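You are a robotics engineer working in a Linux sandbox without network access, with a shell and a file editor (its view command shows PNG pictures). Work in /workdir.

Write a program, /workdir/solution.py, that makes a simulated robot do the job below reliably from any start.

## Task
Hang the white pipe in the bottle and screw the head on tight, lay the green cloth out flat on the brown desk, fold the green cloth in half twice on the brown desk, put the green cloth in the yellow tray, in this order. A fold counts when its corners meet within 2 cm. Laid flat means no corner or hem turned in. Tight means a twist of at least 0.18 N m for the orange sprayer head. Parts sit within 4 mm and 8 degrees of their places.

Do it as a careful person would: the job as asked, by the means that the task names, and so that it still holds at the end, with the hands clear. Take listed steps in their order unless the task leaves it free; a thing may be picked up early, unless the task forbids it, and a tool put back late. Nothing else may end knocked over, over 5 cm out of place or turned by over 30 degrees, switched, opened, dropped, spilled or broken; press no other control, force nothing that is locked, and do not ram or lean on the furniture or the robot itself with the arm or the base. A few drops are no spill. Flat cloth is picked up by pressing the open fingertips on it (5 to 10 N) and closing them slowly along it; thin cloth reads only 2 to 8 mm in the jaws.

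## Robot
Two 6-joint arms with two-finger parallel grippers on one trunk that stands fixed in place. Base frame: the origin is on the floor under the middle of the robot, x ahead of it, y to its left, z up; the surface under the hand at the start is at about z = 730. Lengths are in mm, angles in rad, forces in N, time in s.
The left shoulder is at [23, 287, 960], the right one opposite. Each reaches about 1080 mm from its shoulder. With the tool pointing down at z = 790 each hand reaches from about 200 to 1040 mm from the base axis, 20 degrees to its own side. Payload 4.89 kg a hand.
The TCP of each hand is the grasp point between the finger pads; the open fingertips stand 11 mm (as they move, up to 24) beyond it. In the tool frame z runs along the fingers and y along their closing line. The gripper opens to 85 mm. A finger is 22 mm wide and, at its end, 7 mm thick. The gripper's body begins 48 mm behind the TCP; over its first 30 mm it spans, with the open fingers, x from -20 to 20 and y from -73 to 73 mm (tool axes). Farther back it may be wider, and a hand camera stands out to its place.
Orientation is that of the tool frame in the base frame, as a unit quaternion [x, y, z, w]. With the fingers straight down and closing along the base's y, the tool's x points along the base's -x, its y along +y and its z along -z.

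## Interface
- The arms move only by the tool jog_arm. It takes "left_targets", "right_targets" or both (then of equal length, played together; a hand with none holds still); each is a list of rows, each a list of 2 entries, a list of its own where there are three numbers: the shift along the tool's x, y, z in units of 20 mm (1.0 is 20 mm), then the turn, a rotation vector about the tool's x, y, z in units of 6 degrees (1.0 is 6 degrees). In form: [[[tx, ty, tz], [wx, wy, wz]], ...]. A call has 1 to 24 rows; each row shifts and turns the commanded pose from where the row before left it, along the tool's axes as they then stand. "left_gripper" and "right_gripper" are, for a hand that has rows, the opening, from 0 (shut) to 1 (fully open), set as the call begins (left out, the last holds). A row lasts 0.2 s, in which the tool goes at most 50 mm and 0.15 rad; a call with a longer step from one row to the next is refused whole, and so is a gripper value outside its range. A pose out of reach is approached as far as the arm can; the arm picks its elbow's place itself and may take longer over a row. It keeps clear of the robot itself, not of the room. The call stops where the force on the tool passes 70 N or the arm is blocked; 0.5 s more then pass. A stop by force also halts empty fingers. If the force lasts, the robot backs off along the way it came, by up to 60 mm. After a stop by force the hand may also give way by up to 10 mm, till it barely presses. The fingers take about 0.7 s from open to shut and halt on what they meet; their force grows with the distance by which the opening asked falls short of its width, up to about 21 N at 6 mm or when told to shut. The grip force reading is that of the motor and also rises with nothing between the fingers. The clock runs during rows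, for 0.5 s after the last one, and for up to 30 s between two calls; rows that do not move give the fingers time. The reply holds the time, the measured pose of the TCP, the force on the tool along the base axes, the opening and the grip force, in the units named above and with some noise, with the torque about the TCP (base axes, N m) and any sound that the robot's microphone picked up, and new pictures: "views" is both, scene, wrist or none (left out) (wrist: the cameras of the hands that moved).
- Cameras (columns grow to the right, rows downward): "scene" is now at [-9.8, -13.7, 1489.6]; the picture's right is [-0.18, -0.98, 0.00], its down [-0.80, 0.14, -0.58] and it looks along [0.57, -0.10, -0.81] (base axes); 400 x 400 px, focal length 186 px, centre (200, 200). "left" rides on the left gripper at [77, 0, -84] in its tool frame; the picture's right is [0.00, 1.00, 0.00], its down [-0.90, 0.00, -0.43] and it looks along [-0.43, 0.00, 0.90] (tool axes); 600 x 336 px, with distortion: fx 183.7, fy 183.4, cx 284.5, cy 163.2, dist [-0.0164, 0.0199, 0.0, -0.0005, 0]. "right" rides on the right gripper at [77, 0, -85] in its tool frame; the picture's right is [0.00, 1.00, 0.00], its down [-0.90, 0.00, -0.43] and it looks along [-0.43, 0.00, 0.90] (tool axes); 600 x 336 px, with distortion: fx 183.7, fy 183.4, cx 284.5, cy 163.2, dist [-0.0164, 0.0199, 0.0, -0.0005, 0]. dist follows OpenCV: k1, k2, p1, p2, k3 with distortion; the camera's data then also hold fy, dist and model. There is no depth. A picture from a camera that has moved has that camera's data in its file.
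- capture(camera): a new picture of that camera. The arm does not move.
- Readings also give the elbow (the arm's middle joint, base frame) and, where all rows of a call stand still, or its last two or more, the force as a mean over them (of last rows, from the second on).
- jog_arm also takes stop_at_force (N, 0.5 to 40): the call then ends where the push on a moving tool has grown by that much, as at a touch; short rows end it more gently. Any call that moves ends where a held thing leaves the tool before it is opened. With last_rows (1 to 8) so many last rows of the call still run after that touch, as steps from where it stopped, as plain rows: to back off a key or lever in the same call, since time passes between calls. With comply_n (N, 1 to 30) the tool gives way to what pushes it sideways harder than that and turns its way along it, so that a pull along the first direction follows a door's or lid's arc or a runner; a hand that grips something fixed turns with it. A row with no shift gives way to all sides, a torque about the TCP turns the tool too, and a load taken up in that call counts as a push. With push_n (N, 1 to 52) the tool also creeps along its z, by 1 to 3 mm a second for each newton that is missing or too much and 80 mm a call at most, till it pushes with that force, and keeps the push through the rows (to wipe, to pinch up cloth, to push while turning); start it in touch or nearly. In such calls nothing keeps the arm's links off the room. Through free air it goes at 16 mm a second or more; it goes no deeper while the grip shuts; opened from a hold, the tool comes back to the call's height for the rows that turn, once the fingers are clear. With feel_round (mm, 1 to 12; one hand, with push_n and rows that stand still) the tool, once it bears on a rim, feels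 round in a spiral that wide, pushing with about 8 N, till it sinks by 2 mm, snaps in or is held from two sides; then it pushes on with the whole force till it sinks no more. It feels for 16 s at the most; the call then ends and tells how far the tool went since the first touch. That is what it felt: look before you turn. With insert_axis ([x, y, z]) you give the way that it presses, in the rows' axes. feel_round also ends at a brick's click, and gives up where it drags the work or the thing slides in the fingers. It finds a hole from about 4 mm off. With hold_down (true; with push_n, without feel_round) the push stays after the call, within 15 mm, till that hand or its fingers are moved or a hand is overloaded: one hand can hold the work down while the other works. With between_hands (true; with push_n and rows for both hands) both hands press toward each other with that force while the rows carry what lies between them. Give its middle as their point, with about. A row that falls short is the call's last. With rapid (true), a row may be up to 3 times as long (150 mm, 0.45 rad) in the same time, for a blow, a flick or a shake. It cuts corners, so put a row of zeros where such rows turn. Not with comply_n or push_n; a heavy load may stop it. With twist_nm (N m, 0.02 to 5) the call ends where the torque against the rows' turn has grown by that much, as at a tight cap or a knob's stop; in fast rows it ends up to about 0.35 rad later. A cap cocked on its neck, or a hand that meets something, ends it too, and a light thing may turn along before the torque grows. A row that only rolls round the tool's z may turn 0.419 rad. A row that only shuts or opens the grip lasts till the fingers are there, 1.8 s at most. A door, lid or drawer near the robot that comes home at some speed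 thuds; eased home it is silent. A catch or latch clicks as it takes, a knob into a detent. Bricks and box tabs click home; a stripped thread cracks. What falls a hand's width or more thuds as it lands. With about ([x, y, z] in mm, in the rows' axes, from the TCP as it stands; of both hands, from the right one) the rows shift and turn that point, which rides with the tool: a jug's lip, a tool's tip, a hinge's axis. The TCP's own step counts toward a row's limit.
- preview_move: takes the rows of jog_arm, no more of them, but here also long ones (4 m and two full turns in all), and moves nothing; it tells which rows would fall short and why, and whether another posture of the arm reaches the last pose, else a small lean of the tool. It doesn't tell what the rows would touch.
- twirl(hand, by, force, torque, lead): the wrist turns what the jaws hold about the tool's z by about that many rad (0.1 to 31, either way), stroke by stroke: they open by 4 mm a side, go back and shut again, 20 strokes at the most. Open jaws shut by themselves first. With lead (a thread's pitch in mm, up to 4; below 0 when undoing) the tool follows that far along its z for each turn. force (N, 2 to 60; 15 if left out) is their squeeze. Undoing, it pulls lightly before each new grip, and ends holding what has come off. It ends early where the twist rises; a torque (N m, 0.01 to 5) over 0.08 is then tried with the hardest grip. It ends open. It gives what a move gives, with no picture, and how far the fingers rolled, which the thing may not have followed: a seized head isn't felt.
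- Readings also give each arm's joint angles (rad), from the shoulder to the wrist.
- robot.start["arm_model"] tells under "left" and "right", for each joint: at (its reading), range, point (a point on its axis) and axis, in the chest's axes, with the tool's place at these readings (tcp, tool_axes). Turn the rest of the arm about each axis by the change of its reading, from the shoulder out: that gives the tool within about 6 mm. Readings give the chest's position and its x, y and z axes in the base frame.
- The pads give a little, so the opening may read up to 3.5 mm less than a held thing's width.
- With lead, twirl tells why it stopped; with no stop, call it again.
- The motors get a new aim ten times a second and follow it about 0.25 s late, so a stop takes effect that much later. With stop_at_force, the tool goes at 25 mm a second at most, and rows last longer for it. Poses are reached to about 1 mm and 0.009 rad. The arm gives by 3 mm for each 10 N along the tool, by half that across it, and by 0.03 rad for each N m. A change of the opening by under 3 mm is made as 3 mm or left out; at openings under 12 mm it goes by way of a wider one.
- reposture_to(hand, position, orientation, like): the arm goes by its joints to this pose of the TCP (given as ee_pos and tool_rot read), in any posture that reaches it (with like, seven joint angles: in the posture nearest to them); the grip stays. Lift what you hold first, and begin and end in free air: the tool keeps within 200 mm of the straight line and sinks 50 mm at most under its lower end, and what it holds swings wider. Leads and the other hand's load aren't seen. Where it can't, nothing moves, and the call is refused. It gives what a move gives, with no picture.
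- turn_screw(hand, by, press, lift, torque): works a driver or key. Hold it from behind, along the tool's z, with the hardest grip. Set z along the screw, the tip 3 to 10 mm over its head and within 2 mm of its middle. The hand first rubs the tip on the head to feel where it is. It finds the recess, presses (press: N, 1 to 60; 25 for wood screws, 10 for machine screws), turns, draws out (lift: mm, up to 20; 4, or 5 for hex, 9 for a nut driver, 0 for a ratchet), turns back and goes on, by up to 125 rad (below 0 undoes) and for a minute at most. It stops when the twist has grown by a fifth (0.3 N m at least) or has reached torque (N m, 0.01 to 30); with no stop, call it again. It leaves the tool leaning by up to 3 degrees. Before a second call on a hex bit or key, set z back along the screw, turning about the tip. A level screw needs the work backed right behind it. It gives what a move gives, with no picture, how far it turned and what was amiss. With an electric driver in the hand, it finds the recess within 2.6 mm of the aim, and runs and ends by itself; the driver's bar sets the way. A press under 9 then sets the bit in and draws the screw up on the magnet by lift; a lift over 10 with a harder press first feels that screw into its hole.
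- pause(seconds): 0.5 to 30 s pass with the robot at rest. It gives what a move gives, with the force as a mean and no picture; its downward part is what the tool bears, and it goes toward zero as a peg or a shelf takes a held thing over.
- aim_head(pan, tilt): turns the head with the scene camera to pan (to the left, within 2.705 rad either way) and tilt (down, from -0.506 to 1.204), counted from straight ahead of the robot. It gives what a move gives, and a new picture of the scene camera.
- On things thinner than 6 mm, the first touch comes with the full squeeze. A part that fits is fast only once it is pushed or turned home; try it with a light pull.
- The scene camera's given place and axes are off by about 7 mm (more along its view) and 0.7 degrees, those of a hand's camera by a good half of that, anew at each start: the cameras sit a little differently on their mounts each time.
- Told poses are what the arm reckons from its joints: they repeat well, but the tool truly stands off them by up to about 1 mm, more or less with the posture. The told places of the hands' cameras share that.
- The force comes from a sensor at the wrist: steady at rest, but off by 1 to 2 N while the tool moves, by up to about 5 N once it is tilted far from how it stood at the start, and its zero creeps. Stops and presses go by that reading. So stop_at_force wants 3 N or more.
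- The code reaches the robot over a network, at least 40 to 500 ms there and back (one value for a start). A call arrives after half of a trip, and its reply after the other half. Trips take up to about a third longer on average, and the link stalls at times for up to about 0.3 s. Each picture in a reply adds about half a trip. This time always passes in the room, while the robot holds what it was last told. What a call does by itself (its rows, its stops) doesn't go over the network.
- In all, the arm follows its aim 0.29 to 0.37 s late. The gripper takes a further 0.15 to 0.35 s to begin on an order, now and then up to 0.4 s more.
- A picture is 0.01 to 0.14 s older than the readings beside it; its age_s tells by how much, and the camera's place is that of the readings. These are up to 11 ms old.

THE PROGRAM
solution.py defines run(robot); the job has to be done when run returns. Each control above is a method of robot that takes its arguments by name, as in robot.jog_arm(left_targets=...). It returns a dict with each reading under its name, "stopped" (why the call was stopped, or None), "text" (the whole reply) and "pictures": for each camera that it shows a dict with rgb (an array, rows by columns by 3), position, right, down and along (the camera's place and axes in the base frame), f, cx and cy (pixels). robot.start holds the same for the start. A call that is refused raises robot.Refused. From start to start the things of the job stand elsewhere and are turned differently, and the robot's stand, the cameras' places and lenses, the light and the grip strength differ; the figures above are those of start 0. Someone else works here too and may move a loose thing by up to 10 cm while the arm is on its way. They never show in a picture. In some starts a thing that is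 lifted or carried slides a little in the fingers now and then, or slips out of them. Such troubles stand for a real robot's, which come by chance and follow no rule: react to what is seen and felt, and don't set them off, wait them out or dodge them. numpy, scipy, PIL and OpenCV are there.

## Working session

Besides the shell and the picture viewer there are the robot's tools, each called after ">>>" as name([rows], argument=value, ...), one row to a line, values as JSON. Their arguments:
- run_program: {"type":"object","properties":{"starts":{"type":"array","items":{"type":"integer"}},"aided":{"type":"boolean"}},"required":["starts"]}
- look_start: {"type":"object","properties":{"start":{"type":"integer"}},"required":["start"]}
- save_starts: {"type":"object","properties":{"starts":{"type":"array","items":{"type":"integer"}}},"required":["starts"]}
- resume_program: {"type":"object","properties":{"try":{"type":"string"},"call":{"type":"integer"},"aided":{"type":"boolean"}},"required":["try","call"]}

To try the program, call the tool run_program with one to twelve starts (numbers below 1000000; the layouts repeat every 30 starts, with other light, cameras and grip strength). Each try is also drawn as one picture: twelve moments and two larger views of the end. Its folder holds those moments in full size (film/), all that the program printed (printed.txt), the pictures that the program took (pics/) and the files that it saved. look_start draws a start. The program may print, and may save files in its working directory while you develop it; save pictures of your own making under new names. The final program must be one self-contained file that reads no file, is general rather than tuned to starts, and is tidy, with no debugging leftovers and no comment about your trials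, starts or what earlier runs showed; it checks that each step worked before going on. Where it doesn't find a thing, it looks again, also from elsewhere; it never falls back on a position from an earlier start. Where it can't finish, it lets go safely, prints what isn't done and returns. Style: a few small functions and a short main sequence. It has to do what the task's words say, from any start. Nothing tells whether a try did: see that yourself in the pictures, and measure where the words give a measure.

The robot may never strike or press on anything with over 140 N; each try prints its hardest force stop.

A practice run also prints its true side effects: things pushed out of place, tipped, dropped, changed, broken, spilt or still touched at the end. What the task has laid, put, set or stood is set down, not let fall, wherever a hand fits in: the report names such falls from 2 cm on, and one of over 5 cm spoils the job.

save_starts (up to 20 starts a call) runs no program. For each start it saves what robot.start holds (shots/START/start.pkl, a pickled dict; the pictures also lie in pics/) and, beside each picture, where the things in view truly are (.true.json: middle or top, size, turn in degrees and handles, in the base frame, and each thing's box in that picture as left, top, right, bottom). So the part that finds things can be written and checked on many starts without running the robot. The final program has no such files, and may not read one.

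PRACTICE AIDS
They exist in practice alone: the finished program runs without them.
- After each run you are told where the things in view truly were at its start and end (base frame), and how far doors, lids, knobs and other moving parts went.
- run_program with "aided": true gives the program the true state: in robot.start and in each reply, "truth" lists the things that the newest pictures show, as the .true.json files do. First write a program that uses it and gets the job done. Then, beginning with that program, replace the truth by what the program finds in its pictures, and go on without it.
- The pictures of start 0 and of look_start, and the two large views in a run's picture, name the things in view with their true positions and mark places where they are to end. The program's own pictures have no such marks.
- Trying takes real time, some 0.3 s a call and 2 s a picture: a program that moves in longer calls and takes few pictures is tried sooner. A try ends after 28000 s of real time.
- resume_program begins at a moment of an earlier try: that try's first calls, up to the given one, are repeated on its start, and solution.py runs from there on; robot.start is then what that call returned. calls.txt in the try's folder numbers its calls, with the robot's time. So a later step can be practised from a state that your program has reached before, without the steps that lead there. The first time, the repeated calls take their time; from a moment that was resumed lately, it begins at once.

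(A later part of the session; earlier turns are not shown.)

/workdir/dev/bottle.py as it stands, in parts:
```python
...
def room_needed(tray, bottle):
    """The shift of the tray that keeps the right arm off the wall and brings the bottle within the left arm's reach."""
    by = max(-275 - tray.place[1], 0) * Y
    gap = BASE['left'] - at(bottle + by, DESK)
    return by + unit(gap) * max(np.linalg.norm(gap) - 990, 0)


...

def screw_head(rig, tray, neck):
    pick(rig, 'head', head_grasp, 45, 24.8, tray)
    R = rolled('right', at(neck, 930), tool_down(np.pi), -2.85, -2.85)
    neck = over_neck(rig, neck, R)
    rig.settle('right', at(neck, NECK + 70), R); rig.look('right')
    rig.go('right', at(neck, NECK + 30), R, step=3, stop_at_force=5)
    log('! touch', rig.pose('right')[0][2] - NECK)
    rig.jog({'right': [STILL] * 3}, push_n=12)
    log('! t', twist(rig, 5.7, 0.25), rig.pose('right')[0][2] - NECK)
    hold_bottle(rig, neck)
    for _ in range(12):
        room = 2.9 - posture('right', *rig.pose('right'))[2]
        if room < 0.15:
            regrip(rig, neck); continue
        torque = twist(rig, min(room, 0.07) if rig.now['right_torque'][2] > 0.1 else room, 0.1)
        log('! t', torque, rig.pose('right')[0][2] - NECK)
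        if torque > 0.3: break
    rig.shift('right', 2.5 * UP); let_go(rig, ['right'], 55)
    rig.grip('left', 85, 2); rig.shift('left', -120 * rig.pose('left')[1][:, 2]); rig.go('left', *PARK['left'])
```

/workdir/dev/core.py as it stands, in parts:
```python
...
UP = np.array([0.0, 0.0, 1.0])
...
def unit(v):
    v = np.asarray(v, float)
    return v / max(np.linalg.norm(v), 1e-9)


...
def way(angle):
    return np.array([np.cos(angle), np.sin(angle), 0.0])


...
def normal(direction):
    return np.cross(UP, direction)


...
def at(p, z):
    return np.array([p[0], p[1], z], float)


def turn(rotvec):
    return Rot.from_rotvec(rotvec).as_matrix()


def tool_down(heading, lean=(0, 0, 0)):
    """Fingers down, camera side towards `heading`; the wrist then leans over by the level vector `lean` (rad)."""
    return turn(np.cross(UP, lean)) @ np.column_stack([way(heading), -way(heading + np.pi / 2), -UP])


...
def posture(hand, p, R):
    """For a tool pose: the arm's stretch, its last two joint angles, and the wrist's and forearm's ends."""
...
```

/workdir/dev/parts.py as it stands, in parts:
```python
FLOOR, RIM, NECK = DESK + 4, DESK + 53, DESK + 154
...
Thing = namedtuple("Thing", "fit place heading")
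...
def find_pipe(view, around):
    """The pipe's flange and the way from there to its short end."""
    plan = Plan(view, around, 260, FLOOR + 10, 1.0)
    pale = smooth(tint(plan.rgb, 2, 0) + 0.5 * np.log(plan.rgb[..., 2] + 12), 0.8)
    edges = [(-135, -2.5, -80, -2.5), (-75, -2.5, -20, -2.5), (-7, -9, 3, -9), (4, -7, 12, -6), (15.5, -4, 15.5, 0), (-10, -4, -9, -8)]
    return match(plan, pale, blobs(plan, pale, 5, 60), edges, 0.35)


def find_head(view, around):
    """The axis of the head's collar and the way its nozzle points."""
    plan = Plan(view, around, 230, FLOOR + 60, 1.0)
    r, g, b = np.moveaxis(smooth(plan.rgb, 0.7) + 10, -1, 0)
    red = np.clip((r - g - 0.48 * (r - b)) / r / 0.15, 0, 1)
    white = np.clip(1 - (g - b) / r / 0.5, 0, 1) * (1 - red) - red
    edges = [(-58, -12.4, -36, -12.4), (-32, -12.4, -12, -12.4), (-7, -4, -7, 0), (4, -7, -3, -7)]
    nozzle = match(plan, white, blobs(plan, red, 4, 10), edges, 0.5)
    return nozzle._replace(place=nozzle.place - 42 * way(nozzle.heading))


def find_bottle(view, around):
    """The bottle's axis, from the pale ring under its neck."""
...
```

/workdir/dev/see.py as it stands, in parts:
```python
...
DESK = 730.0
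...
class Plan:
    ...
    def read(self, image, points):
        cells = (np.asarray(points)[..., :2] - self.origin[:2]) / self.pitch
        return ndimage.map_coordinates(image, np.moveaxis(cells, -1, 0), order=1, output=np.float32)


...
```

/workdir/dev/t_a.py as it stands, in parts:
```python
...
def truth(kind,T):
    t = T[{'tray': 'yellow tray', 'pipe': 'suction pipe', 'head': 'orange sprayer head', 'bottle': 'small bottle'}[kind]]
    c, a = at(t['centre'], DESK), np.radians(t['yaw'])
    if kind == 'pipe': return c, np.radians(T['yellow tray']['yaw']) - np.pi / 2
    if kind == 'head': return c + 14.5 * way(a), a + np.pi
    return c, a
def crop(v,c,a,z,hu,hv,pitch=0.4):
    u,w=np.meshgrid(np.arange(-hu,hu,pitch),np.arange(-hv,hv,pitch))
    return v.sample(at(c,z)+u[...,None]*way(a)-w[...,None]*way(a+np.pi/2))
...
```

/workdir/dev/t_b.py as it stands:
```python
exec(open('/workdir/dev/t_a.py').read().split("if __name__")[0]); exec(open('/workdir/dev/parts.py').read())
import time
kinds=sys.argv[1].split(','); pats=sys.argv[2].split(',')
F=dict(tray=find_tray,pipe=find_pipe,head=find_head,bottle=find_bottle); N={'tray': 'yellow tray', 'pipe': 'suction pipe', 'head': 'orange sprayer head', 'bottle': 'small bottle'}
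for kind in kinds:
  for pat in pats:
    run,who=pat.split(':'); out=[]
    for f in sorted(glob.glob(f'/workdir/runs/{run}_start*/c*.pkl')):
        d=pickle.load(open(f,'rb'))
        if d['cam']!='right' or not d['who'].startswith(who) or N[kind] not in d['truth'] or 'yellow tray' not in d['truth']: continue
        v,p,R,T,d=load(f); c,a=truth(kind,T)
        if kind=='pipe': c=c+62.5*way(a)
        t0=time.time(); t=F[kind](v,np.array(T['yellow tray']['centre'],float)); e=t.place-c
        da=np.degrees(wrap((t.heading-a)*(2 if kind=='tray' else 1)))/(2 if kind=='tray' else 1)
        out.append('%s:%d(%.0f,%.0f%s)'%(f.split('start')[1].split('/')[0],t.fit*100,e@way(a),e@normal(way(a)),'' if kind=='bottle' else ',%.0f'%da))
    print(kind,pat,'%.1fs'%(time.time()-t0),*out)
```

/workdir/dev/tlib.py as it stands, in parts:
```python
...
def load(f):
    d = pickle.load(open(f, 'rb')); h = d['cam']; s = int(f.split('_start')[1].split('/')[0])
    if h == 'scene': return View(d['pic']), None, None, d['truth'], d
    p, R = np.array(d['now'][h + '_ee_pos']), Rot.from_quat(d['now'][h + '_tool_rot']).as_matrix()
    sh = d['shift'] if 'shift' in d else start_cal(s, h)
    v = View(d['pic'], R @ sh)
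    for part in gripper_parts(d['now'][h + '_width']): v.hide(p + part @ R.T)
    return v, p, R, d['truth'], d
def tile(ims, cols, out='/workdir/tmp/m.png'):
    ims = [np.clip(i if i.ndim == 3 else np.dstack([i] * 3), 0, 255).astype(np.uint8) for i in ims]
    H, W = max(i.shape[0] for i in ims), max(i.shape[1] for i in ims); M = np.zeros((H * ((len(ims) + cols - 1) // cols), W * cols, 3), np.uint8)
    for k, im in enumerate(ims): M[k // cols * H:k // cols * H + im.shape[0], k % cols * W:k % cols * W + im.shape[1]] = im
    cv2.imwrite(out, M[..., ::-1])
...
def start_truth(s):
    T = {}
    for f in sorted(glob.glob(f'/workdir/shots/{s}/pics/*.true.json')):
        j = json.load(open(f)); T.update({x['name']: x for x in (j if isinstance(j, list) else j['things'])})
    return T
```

```bash
cd /workdir/dev; sed -i 's/(-58, -12.4, -36, -12.4), (-32, -12.4, -12, -12.4), (-7, -4, -7, 0), (4, -7, -3, -7)/(-58, -9, -36, -9), (-32, -9, -12, -9), (-7, -4, -7, 0), (3, -6.5, -3, -6.5)/; s/edges, 0.35)/edges, 0.8)/' parts.py
python3 t_b.py pipe '041:locate<pick<ha,041:pick<hang,041:locate<pick<sc,020:';python3 t_b.py head '041:locate<pick<ha,041:pick<scr,020:'
```

```text
pipe 041:locate<pick<ha 0.7s 10:99(-0,-1,-2) 14:56(-1,-2,-2) 17:89(-0,-4,-2) 2:79(1,-2,-2) 21:35(-147,-36,-88) 26:73(0,-3,-2) 4:99(1,-1,-1) 7:76(3,-3,-3)
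pipe 041:pick<hang 0.5s 10:94(-5,1,-1) 10:30(-145,-0,-90) 14:93(-5,1,-1) 14:59(-145,-35,-90) 17:90(-3,-3,-2) 17:60(-144,-1,-90) 2:93(-5,-3,-1) 2:30(-146,-39,-90) 21:96(-4,-2,-1) 21:67(-148,-37,-90) 26:94(-2,0,-1) 26:60(-144,-19,-90) 4:95(-5,2,-1) 4:52(-151,89,92) 7:100(-2,-2,-3) 7:24(-43,137,114)
pipe 041:locate<pick<sc 0.7s 10:43(68,-188,2) 14:38(-96,-177,-88) 17:46(80,-121,-92) 2:30(-107,19,-112) 21:39(-21,36,177) 26:46(81,17,91) 4:44(69,-188,2) 7:60(-95,-177,-89)
pipe 020: 0.5s 0:82(3,-1,-2) 0:97(1,-2,-2) 0:69(1,-1,-2) 0:76(2,-2,-2) 1:49(1,-5,-2) 1:50(2,-2,-2) 1:74(4,-5,-2) 1:43(2,-4,-1) 10:100(-1,-1,-2) 10:100(-0,-0,-2) 10:100(1,-1,-2) 10:100(0,-1,-2) 11:59(-149,-36,-88) 11:41(-147,-34,-88) 11:52(-147,-37,-88) 11:50(-148,-36,-88) 2:84(-0,-1,-2) 2:100(1,-4,-2) 2:99(-0,-3,-2) 2:100(1,-3,-2) 5:100(2,-0,-2) 5:100(1,-2,-2) 5:100(1,-0,-2) 5:100(2,-1,-2) 7:99(3,-1,-1) 7:78(2,-3,-1) 7:96(0,-1,-1) 7:91(2,-1,-1) 8:55(-1,-1,-2) 8:38(-149,-35,-89) 8:40(-123,0,180) 8:37(23,-36,-92)
head 041:locate<pick<ha 0.2s 10:35(-1,-0,-1) 14:100(-1,-1,-1) 17:100(0,-0,-2) 2:36(0,-1,-2) 21:100(-1,-0,-1) 26:100(-0,-1,-2) 4:71(-0,-0,-1) 7:97(-0,1,-1)
head 041:pick<scr 0.2s 10:100(-1,0,-2) 10:25(89,-70,113) 14:100(-1,-0,-0) 14:29(-55,54,-112) 17:100(2,0,-1) 17:36(-61,-53,73) 2:100(-0,0,-2) 2:26(78,-20,101) 21:100(-1,-0,1) 21:35(-64,-61,90) 26:98(0,2,-0) 26:32(-61,48,-89) 4:100(-1,-0,-1) 4:31(118,39,-175) 7:100(0,-1,-0) 7:28(111,21,177)
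head 020: 0.2s 0:100(0,1,-1) 0:100(1,-0,-2) 0:99(0,1,-2) 0:97(-0,1,-2) 1:100(1,-0,-3) 1:100(-2,0,-2) 1:100(1,2,-1) 1:98(0,-1,-1) 10:45(-1,-0,-3) 10:54(-2,-2,1) 10:41(-1,-1,-1) 10:41(-1,2,-6) 11:99(-2,2,-1) 11:99(-3,3,-3) 11:99(-1,3,-1) 11:100(-2,2,-2) 2:33(2,13,-22) 2:38(1,-1,-1) 2:37(-0,-3,-1) 2:35(-0,-1,-2) 5:52(-1,1,-3) 5:32(-1,-2,-1) 5:40(43,-46,137) 5:42(-1,0,-2) 7:100(-0,1,-1) 7:95(1,1,-2) 7:86(0,-1,-3) 7:97(-1,0,-2) 8:100(-1,1,0) 8:100(-1,2,-1) 8:90(-0,2,-2) 8:99(-2,1,0)
```

```bash
cd /workdir/dev; sed -i 's/(15.5, -4, 15.5, 0), (-10, -4, -9, -8)\]/(15.5, -4, 15.5, 0)]/; s/(-7, -9, 3, -9), (4, -7, 12, -6)/(-7, -9, 2, -9), (6, -6, 12, -6)/' parts.py
python3 t_b.py pipe '041:locate<pick<ha,041:pick<hang,041:locate<pick<sc,020:'
```

```text
pipe 041:locate<pick<ha 0.8s 10:99(-1,-0,-2) 14:61(-1,-2,-2) 17:88(0,-4,-2) 2:79(0,-2,-2) 21:37(-137,-45,179) 26:72(0,-3,-2) 4:99(1,-1,-1) 7:84(2,-3,-4)
pipe 041:pick<hang 0.8s 10:93(-5,1,-1) 10:30(-146,-35,-91) 14:93(-6,1,-1) 14:69(-147,-34,-91) 17:90(-3,-3,-2) 17:64(-143,-39,-89) 2:92(-4,-3,-1) 2:26(110,325,97) 21:96(-4,-2,-1) 21:69(-149,-37,-90) 26:94(-2,0,-1) 26:66(-144,-16,-90) 4:96(-6,2,-1) 4:58(-151,89,91) 7:100(-1,-2,-3) 7:25(133,-173,-92)
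pipe 041:locate<pick<sc 0.7s 10:49(67,-189,1) 14:46(-86,-186,178) 17:49(81,15,91) 2:31(-99,63,16) 21:37(80,-21,92) 26:49(81,17,91) 4:47(69,-189,2) 7:61(-96,-177,-89)
pipe 020: 0.7s 0:81(3,-1,-1) 0:96(2,-2,-2) 0:68(1,-0,-2) 0:75(2,-2,-2) 1:47(1,-5,-2) 1:49(2,-2,-2) 1:74(4,-4,-2) 1:41(2,-4,-1) 10:100(-1,-1,-2) 10:100(-1,-0,-2) 10:100(0,-1,-2) 10:100(-0,-1,-2) 11:61(-149,-36,-89) 11:44(-147,-34,-88) 11:55(-148,-37,-89) 11:52(-149,-35,-88) 2:84(-0,-2,-2) 2:100(0,-4,-2) 2:99(-1,-3,-2) 2:100(1,-3,-2) 5:100(2,0,-2) 5:100(1,-2,-2) 5:100(1,-0,-2) 5:100(2,-1,-2) 7:99(2,-1,-1) 7:81(2,-3,-1) 7:97(0,-2,-2) 7:96(1,-1,-1) 8:61(-1,-1,-2) 8:38(-150,-36,-89) 8:45(-123,3,178) 8:39(23,-36,-92)
```

```bash
cd /workdir/dev; cat > t_u.py <<'E'
exec(open('/workdir/dev/tlib.py').read()); exec(open('parts.py').read())
X,Y=way(0),way(np.pi/2); exec(open('bottle.py').read())
down=unit([-.96,0,.27]); top=np.array([-2,0,13.])
print('tool points to (deg):'.ljust(22)+''.join('%-6d'%a for a in range(-180,180,30)))
for s in range(30):
    T=start_truth(s); tr=T['yellow tray']; tray=Thing(1,at(tr['centre'],DESK),np.radians(tr['yaw'])); b=tray.place+79*way(tray.heading)+56*normal(way(tray.heading))
    by=room_needed(tray,b); b=b+by; row=''
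    for a in np.radians(np.arange(-180,180,5)):
        R=tool_down(a,-1.3*way(a)); R=turn(np.cross(R@down,-UP))@R; c='#'
        for z in (15,175):
            st,bend,roll,w,f=posture('right',at(b,NECK+z)-R@top,R)
            if not 300<st<780: c='s'
            elif not .7<bend<2.35: c='b'
            elif abs(roll)>2.97: c='r'
            elif f[1]<-520: c='w'
        row+=c if c=='#' else {'s':'-','b':'.','r':'r','w':'w'}[c]
    print(('%d %d,%d by%d'%(s,b[0],b[1],np.linalg.norm(by))).ljust(22)+row)
E
python3 t_u.py; grep -h "! up" ../runs/041_start{2,4,7,10,14,17,21,26}/log.txt
```

```text
tool points to (deg): -180  -150  -120  -90   -60   -30   0     30    60    90    120   150   
0 512,-194 by58       ################.................#----------------.........ww###########
1 594,-179 by44       --------------##.................##rrrrr----#...............########----
2 402,-267 by0        ################...........-----------------------.....wwwwwwwwwww######
3 558,-260 by57       ##############..................#---------------..........wwwwwwww######
4 617,-132 by0        -----------------................##rrrrrrrr###...............#####------
5 684,-348 by5        -------------................##rrrrrrrrwww...............wwwww----------
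6 438,-352 by0        #############...........-----------------------.....wwwwwwwwwwwwwwwwww##
7 719,-318 by149      ----------------..............##rrrrrrrr#ww...............ww------------
8 666,-356 by77       ------------.................##rrrrrrrrwww...............wwwwww---------
9 610,-308 by116      ----------###.................##rr-----------............wwwwwwwwwww----
10 440,-283 by116     ###############............----------------------......wwwwwwwwwwww#####
11 689,-272 by16      ----------------...............##rrrrrrrr##w...............www----------
12 554,-188 by98      ----------######.................##r-------------...........############
! up (572.5641468023413, np.float64(1.6874072330534207), np.float64(-0.032411399027319654))
! up (755.8169587616622, np.float64(1.0780106464639245), np.float64(0.14909717546777224))
! up (747.7836091621041, np.float64(2.522690857842395), np.float64(-0.3988894349555806))
! up (606.7740472420599, np.float64(1.7173255499767415), np.float64(-0.04083914400292221))
! up (761.3886366240015, np.float64(2.7890102673705175), np.float64(-0.850807340113613))
! up (739.5075810194489, np.float64(2.6902607107449823), np.float64(-0.6077909550977819))
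! up (761.7159401967813, np.float64(2.744025208217666), np.float64(-0.7191793134144007))
! up (748.8500114948879, np.float64(1.1421637715267445), np.float64(0.12691255064080403))Traceback (most recent call last):
  File "/workdir/dev/t_u.py", line 6, in <module>
    T=start_truth(s); tr=T['yellow tray']; tray=Thing(1,at(tr['centre'],DESK),np.radians(tr['yaw'])); b=tray.place+79*way(tray.heading)+56*normal(way(tray.heading))
                         ~^^^^^^^^^^^^^^^
KeyError: 'yellow tray'
```

```bash
cd /workdir/dev; sed -i "s/T=start_truth(s); tr=T\['yellow tray'\]/T=start_truth(s); tr=T.get('yellow tray')\n    if not tr: print(s,T.keys()); continue\n    pass/; s/by=room_needed(tray,b)/by=np.array([np.clip(510-b[0],440-tray.place[0],0),max(-275-tray.place[1],0),0])/" t_u.py; python3 t_u.py
```

```text
tool points to (deg): -180  -150  -120  -90   -60   -30   0     30    60    90    120   150   
0 510,-194 by58       ################.................#----------------.........ww###########
1 510,-179 by95       #################.................#----------------.........############
2 402,-267 by0        ################...........-----------------------.....wwwwwwwwwww######
3 510,-260 by74       ###############................------------------........wwwwwwwww######
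4 510,-132 by107      ####------#######..................#r--------------..........###########
5 510,-352 by178      #############..............--------------------.......wwwwwwwwwwwwwwww##
6 438,-352 by0        #############...........-----------------------.....wwwwwwwwwwwwwwwwww##
7 510,-356 by266      #############..............--------------------.......wwwwwwwwwwwwwwwww#
8 510,-356 by174      #############..............--------------------.......wwwwwwwwwwwwwwwww#
9 510,-308 by153      ##############...............-------------------........wwwwwwwwwwww####
10 440,-283 by116     ###############............----------------------......wwwwwwwwwwww#####
11 536,-272 by153     ##############..................-----------------........wwwwwwwww######
12 510,-188 by107     ################..................-----------------........w############
13 dict_keys(['small bottle', 'suction pipe', 'orange sprayer head', 'green cloth', 'brown desk', 'round tray'])
14 510,-186 by301     ################..................-----------------........w############
15 536,-272 by250     ##############..................-----------------........wwwwwwwww######
16 510,-178 by70      #################.................#----------------.........############
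17 510,-184 by279     ################..................-----------------........w############
18 510,-156 by139     #################.................##---------------.........############
19 510,-305 by26      ##############...............-------------------........wwwwwwwwwwww####
20 510,-196 by149     ################.................#----------------.........ww###########
21 519,-220 by295     ################.................-----------------........wwwww#########
22 516,-216 by96      ################.................-----------------.........wwww#########
23 510,-282 by176     ##############................-------------------........wwwwwwwwww#####
24 510,-307 by122     ##############...............-------------------........wwwwwwwwwwww####
25 510,-180 by190     ################..................-----------------.........############
26 510,-184 by169     ################..................-----------------........w############
27 530,-309 by170     ##############................------------------........wwwwwwwwwwww####
28 510,-202 by36      ################.................-----------------.........www##########
29 510,-321 by137     #############................-------------------.......wwwwwwwwwwwwww###
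```

```bash
cd /workdir/dev
grep -A46 "! touch" ../runs/041_start4/log.txt | cut -c1-230 | sed -e "s/screw_head//" -e "s/'//g"; grep -h "! end" ../runs/041*/log.txt
```

```text
! touch 44.90
#63 t105  {push_n: 12} r [617.6, -130.1, 928.6] F[1, 0, 11] Tz0.00 w24.8 g22
#64 t110 twist< {push_n: 8, twist_nm: 0.15} r [617.4, -130.8, 926.5] F[-1, 0, 8] Tz0.01 w24.8 g22
      = bottle [618, -130, 809] y127 t0 pipe [618, -130, 823] y-122 t0 head [605, -138, 905] y32 t0
#65 t111 twist< {push_n: 8, twist_nm: 0.15} r [617.5, -130.8, 926.4] F[-1, 0, 8] Tz-0.01 w24.8 g22
      = bottle [618, -130, 809] y126 t0 pipe [619, -130, 823] y-122 t0
! t -0.01 42.40
#66 t115 hold_bottle< {left_gripper: 1.0} l [546.8, -38.7, 932.6] F[4, 0, 1] Tz-0.35 w85.2 g0
#67 t117 settle<hold_bottle<  l [578.4, -78.3, 860.1] F[4, 0, 0] Tz-0.32 w85.2 g0
#68 t118 settle<hold_bottle<  l [578.3, -78.2, 860.2] F[4, 0, 0] Tz-0.32 w85.2 g0
#69 t122 hold_bottle< {stop_at_force: 6} l [612.6, -125.4, 823.0] F[5, -1, 1] Tz-0.37 w85.2 g0
#70 t124 grip<hold_bottle< {left_gripper: 0.0} l [613.0, -124.5, 823.3] F[4, 1, 3] Tz-0.28 w53.6 g22
      = bottle [618, -131, 809] y126 t0 pipe [619, -131, 823] y-122 t0 head [605, -139, 905] y32 t0
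! hold 53.60 [4.4, 1.0, 3.0]
#71 t125 regrip<  r [617.2, -131.3, 926.4] F[-1, -1, 4] Tz0.01 w24.8 g22
#72 t126 grip<regrip< {right_gripper: 0.6470588235294118} r [617.0, -130.5, 925.4] F[0, 1, 0] Tz-0.03 w55.2 g0
      = bottle [618, -132, 809] y126 t0 pipe [618, -132, 823] y-122 t0 head [605, -140, 905] y32 t0
#73 t132 regrip<  r [617.1, -131.4, 971.7] F[0, 0, 0] Tz-0.01 w55.2 g0
#74 t134 regrip<  r [617.0, -131.4, 971.8] F[0, 0, 0] Tz-0.02 w55.2 g0
#75 t135 settle<regrip<  r [616.9, -131.2, 945.9] F[0, 0, 0] Tz0.00 w55.2 g0
#76 t136 settle<regrip<  r [616.9, -131.2, 945.9] F[0, 0, 0] Tz0.00 w55.2 g0
      = head [604, -140, 905] y32 t0
#77 t138 regrip< {stop_at_force: 5} r [617.9, -131.2, 926.6] F[0, 0, 0] Tz0.03 w55.2 g0
      = bottle [617, -132, 809] y126 t0
#78 t140 grip<regrip< {right_gripper: 0.0} r [617.8, -131.3, 927.0] F[1, 0, 1] Tz0.03 w24.8 g21
#79 t145 twist< {push_n: 8, twist_nm: 0.15} r [617.5, -131.4, 925.7] F[-2, -2, 9] Tz0.01 w24.8 g22
      = bottle [618, -131, 809] y126 t0 pipe [618, -131, 823] y-122 t0 head [622, -116, 904] y-105 t0
#80 t148 twist< {push_n: 8, twist_nm: 0.15} r [617.5, -131.3, 925.3] F[-2, -2, 10] Tz0.00 w24.8 g21
      = head [632, -123, 904] y-151 t0
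! t 0.00 41.30
#81 t149 regrip<  r [617.3, -130.9, 925.4] F[-1, -2, 3] Tz0.00 w24.8 g22
#82 t151 grip<regrip< {right_gripper: 0.6470588235294118} r [617.9, -131.0, 923.9] F[0, 0, 0] Tz0.00 w55.6 g0
      = bottle [617, -132, 809] y126 t0 pipe [618, -132, 823] y-122 t0 head [631, -124, 904] y-151 t0
#83 t157 regrip<  r [616.5, -130.5, 971.0] F[0, 0, 0] Tz0.00 w55.6 g0
#84 t158 regrip<  r [616.8, -130.5, 970.9] F[0, 0, 0] Tz-0.02 w55.6 g0
#85 t159 settle<regrip<  r [616.9, -131.2, 944.9] F[0, 0, 1] Tz0.01 w55.2 g0
#86 t160 settle<regrip<  r [617.5, -130.5, 945.2] F[0, 0, 0] Tz0.00 w55.6 g0
#87 t162 regrip< {stop_at_force: 5} r [616.4, -131.3, 925.4] F[0, 0, 0] Tz-0.01 w55.2 g0
#88 t164 grip<regrip< {right_gripper: 0.0} r [616.4, -131.6, 925.9] F[1, -1, 1] Tz0.02 w24.4 g22
      = pipe [618, -131, 823] y-122 t0
#89 t170 twist< {push_n: 8, twist_nm: 0.15} r [617.0, -131.0, 925.1] F[-1, -1, 8] Tz0.03 w24.0 g22
      = pipe [618, -132, 823] y-122 t0 head [613, -146, 903] y75 t0
#90 t173 twist< {push_n: 8, twist_nm: 0.15} r [617.1, -131.2, 924.8] F[1, -1, 7] Tz0.00 w24.0 g22
      = head [604, -139, 902] y30 t0
! t 0.00 40.80
#91 t174 regrip<  r [617.1, -131.3, 925.2] F[0, 0, 5] Tz0.00 w23.2 g22
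#92 t176 grip<regrip< {right_gripper: 0.6470588235294118} r [617.2, -131.1, 925.6] F[0, 0, 0] Tz-0.01 w54.8 g0
! end 902.00 823.00 183.00
! end 902.00 823.00 150.00
! end 902.00 823.00 86.00
! end 902.00 823.00 170.00
! end 902.00 823.00 282.00
! end 902.00 823.00 42.00
! end 902.00 823.00 204.00
! end 902.00 823.00 58.00
```

```bash
cd /workdir/dev; grep -A200 "^#97" ../runs/041_start4/log.txt | cut -c1-260 | sed -e "s/screw_head//" -e "s/'//g" | head -36; grep -A12 "^#19 " ../runs/041_start4/log.txt | cut -c1-150 | head -3;  grep -B5 -A4 "! seat" ../runs/041_start4/log.txt | cut -c1-220
```

```text
#97 t187 regrip< {stop_at_force: 5} r [617.8, -131.4, 925.3] F[0, 0, 0] Tz-0.02 w54.8 g0
#98 t189 grip<regrip< {right_gripper: 0.0} r [617.5, -130.6, 926.6] F[0, 0, 3] Tz-0.01 w18.0 g22
#99 t192 twist< {push_n: 8, twist_nm: 0.15} r [617.4, -131.4, 926.3] F[0, 0, 1] Tz-0.17 w18.0 g21 stopped in row 12 (right hand): the torque grew by the amount asked; the commanded pose is now the measured one
      = head [603, -125, 902] y-23 t0
! t -0.17 42.30
#100 t193 twist< {push_n: 8, twist_nm: 0.15} r [617.3, -131.6, 926.3] F[1, 0, 1] Tz-0.20 w18.0 g22 stopped in row 3 (right hand): the torque grew by the amount asked; the commanded pose is now the measured one
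      = pipe [617, -132, 823] y-122 t0 head [603, -125, 902] y-25 t0
! t -0.20 42.30
#101 t194 twist< {push_n: 8, twist_nm: 0.15} r [617.1, -131.7, 926.3] F[1, 0, 0] Tz-0.24 w18.0 g22 stopped in row 2 (right hand): the torque grew by the amount asked; the commanded pose is now the measured one
      = bottle [617, -132, 809] y125 t0 pipe [617, -132, 823] y-123 t0 head [603, -125, 902] y-26 t0
! t -0.24 42.30
#102 t196 twist< {push_n: 8, twist_nm: 0.15} r [616.9, -131.8, 926.2] F[1, 0, 2] Tz-0.27 w18.0 g22 stopped in row 2 (right hand): the torque grew by the amount asked; the commanded pose is now the measured one
      = bottle [616, -132, 809] y125 t0 head [603, -124, 902] y-28 t0
! t -0.27 42.20
#103 t197 twist< {push_n: 8, twist_nm: 0.15} r [616.5, -132.0, 926.0] F[0, 0, 2] Tz-0.31 w18.0 g22 stopped in row 2 (right hand): the torque grew by the amount asked; the commanded pose is now the measured one
      = head [603, -124, 902] y-29 t0
! t -0.31 42.00
#104 t198 twist< {push_n: 8, twist_nm: 0.15} r [616.4, -132.1, 926.0] F[1, 0, 1] Tz-0.35 w18.0 g22 stopped in row 2 (right hand): the torque grew by the amount asked; the commanded pose is now the measured one
      = head [603, -124, 902] y-30 t0
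! t -0.35 42.00
#105 t199 twist< {push_n: 8, twist_nm: 0.15} r [616.2, -132.1, 926.0] F[0, 1, 1] Tz-0.41 w18.0 g22 stopped in row 3 (right hand): the torque grew by the amount asked; the commanded pose is now the measured one
      = bottle [616, -132, 809] y124 t0 pipe [616, -132, 823] y-123 t0 head [603, -123, 902] y-32 t0
! t -0.41 42.00
#106 t200   r [616.2, -132.3, 927.2] F[0, 0, -2] Tz-0.23 w18.0 g22
      = bottle [616, -132, 810] y124 t0 pipe [616, -132, 824] y-124 t0 head [603, -124, 903] y-32 t0
#107 t202 let_go< {right_gripper: 0.6470588235294118} r [616.3, -132.3, 927.5] F[0, 0, 1] Tz-0.02 w54.8 g0
      = bottle [615, -132, 809] y124 t0 pipe [616, -132, 823] y-124 t0 head [603, -124, 902] y-32 t0
#108 t204 lift<let_go<  r [616.4, -132.3, 1018.4] F[0, 0, 0] Tz-0.03 w54.8 g0
#109 t206 grip< {left_gripper: 1.0} l [611.0, -125.6, 823.3] F[4, -1, 0] Tz-0.37 w85.2 g0
      = head [602, -124, 902] y-32 t0
#110 t208   l [553.1, -42.4, 887.1] F[5, -2, 0] Tz-0.33 w85.2 g0
#111 t211   l [429.5, 479.5, 1101.1] F[0, 0, 1] Tz-0.01 w85.2 g0
#112 t212 fly<locate  r [616.5, -132.3, 1018.1] F[0, 0, 0] Tz-0.03 w54.8 g0
#113 t215 fly<locate {right_gripper: 1.0} r [772.9, -136.5, 992.3] F[0, 0, 0] Tz0.00 w84.8 g0
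#114 t216 fly<locate  r [773.8, -136.1, 993.1] F[0, 0, 0] Tz0.00 w84.8 g0
#115 capture right locate
#19 capture right pick<hang_pipe
      = pipe [763, -175, 965] y142 t86
#20 t32 fly<over_neck<hang_pipe  r [813.1, -110.9, 985.1] F[0, 0, -1] Tz-0.03 w10.8 g22
      = pipe [617, -132, 857] y-104 t1
#32 t54 hang_pipe {'stop_at_force': 3} r [630.6, -137.8, 929.7] F[1, 1, 1] Tz0.05 w10.8 g22
      = pipe [618, -132, 847] y-104 t1
#33 t58 hang_pipe {'stop_at_force': 4} r [630.2, -137.8, 905.6] F[1, 1, 2] Tz0.10 w10.8 g22 stopped in row 16 (right hand): the force on the tool changed by as much as was asked; the commanded pose now lies on the row's 
      = pipe [617, -132, 823] y-104 t0
! seat 15.98 stop
#34 t60 grip<hang_pipe {'right_gripper': 0.4117647058823529} r [630.2, -137.7, 905.7] F[1, 1, 1] Tz0.06 w34.8 g0
      = pipe [617, -131, 823] y-104 t0
#35 t61 hang_pipe  r [630.5, -137.8, 975.3] F[0, 1, 1] Tz0.05 w34.8 g0
#36 t62 fly<over_neck<hang_pipe  r [630.3, -137.8, 985.4] F[1, 1, 0] Tz0.09 w34.8 g0
```

```bash
cd /workdir/dev; cat > t_c2.py <<'E'
exec(open('/workdir/dev/t_a.py').read().split("if __name__")[0]); exec(open('/workdir/dev/parts.py').read())
ims=[];ims2=[]
for s in (2,17,26,14,4,7):
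    f=[f for f in sorted(glob.glob(f'/workdir/runs/041_start{s}/c*.pkl')) if pickle.load(open(f,'rb'))['who'].startswith('over_neck<scr')][0]
    v,p,R,T,d=load(f); c,a=truth('bottle',T); t=find_bottle(v,c)
    im=np.ascontiguousarray(crop(v,c,0,854,45,45,0.4)); e=(t.place-c)/0.4
    cv2.circle(im,(int(112+e[0]),int(112-e[1])),42,(255,0,0)); cv2.circle(im,(112,112),2,(0,0,255),-1)
    ims.append(im); ims2.append(v.rgb[20:245,172:397]); print(s,v.eye-at(c,0),t.place-c,d['shift'])
tile(ims+ims2,6)
E
python3 t_c2.py
```

```text
2 [  -6.4   -3.4 1046.7] [ 1.3 -3.7  0. ] [-5.7  3.9  3.9]
17 [  -5.1   -3.3 1050.5] [ 2.  -3.3  0. ] [-4.4  4.  -0.6]
26 [   1.2    4.6 1052.1] [2.8 0.  0. ] [-0.7 -5.  -1.3]
14 [  -1.     2.3 1046.8] [1.7 1.2 0. ] [-1.3 -1.3  3.2]
4 [  -1.3    9.7 1050.4] [-2.   1.2  0. ] [-0.4 -8.9 -0.2]
7 [   2.4    1.5 1054.2] [0.5 1.2 0. ] [ 2.  -2.  -4.4]
```

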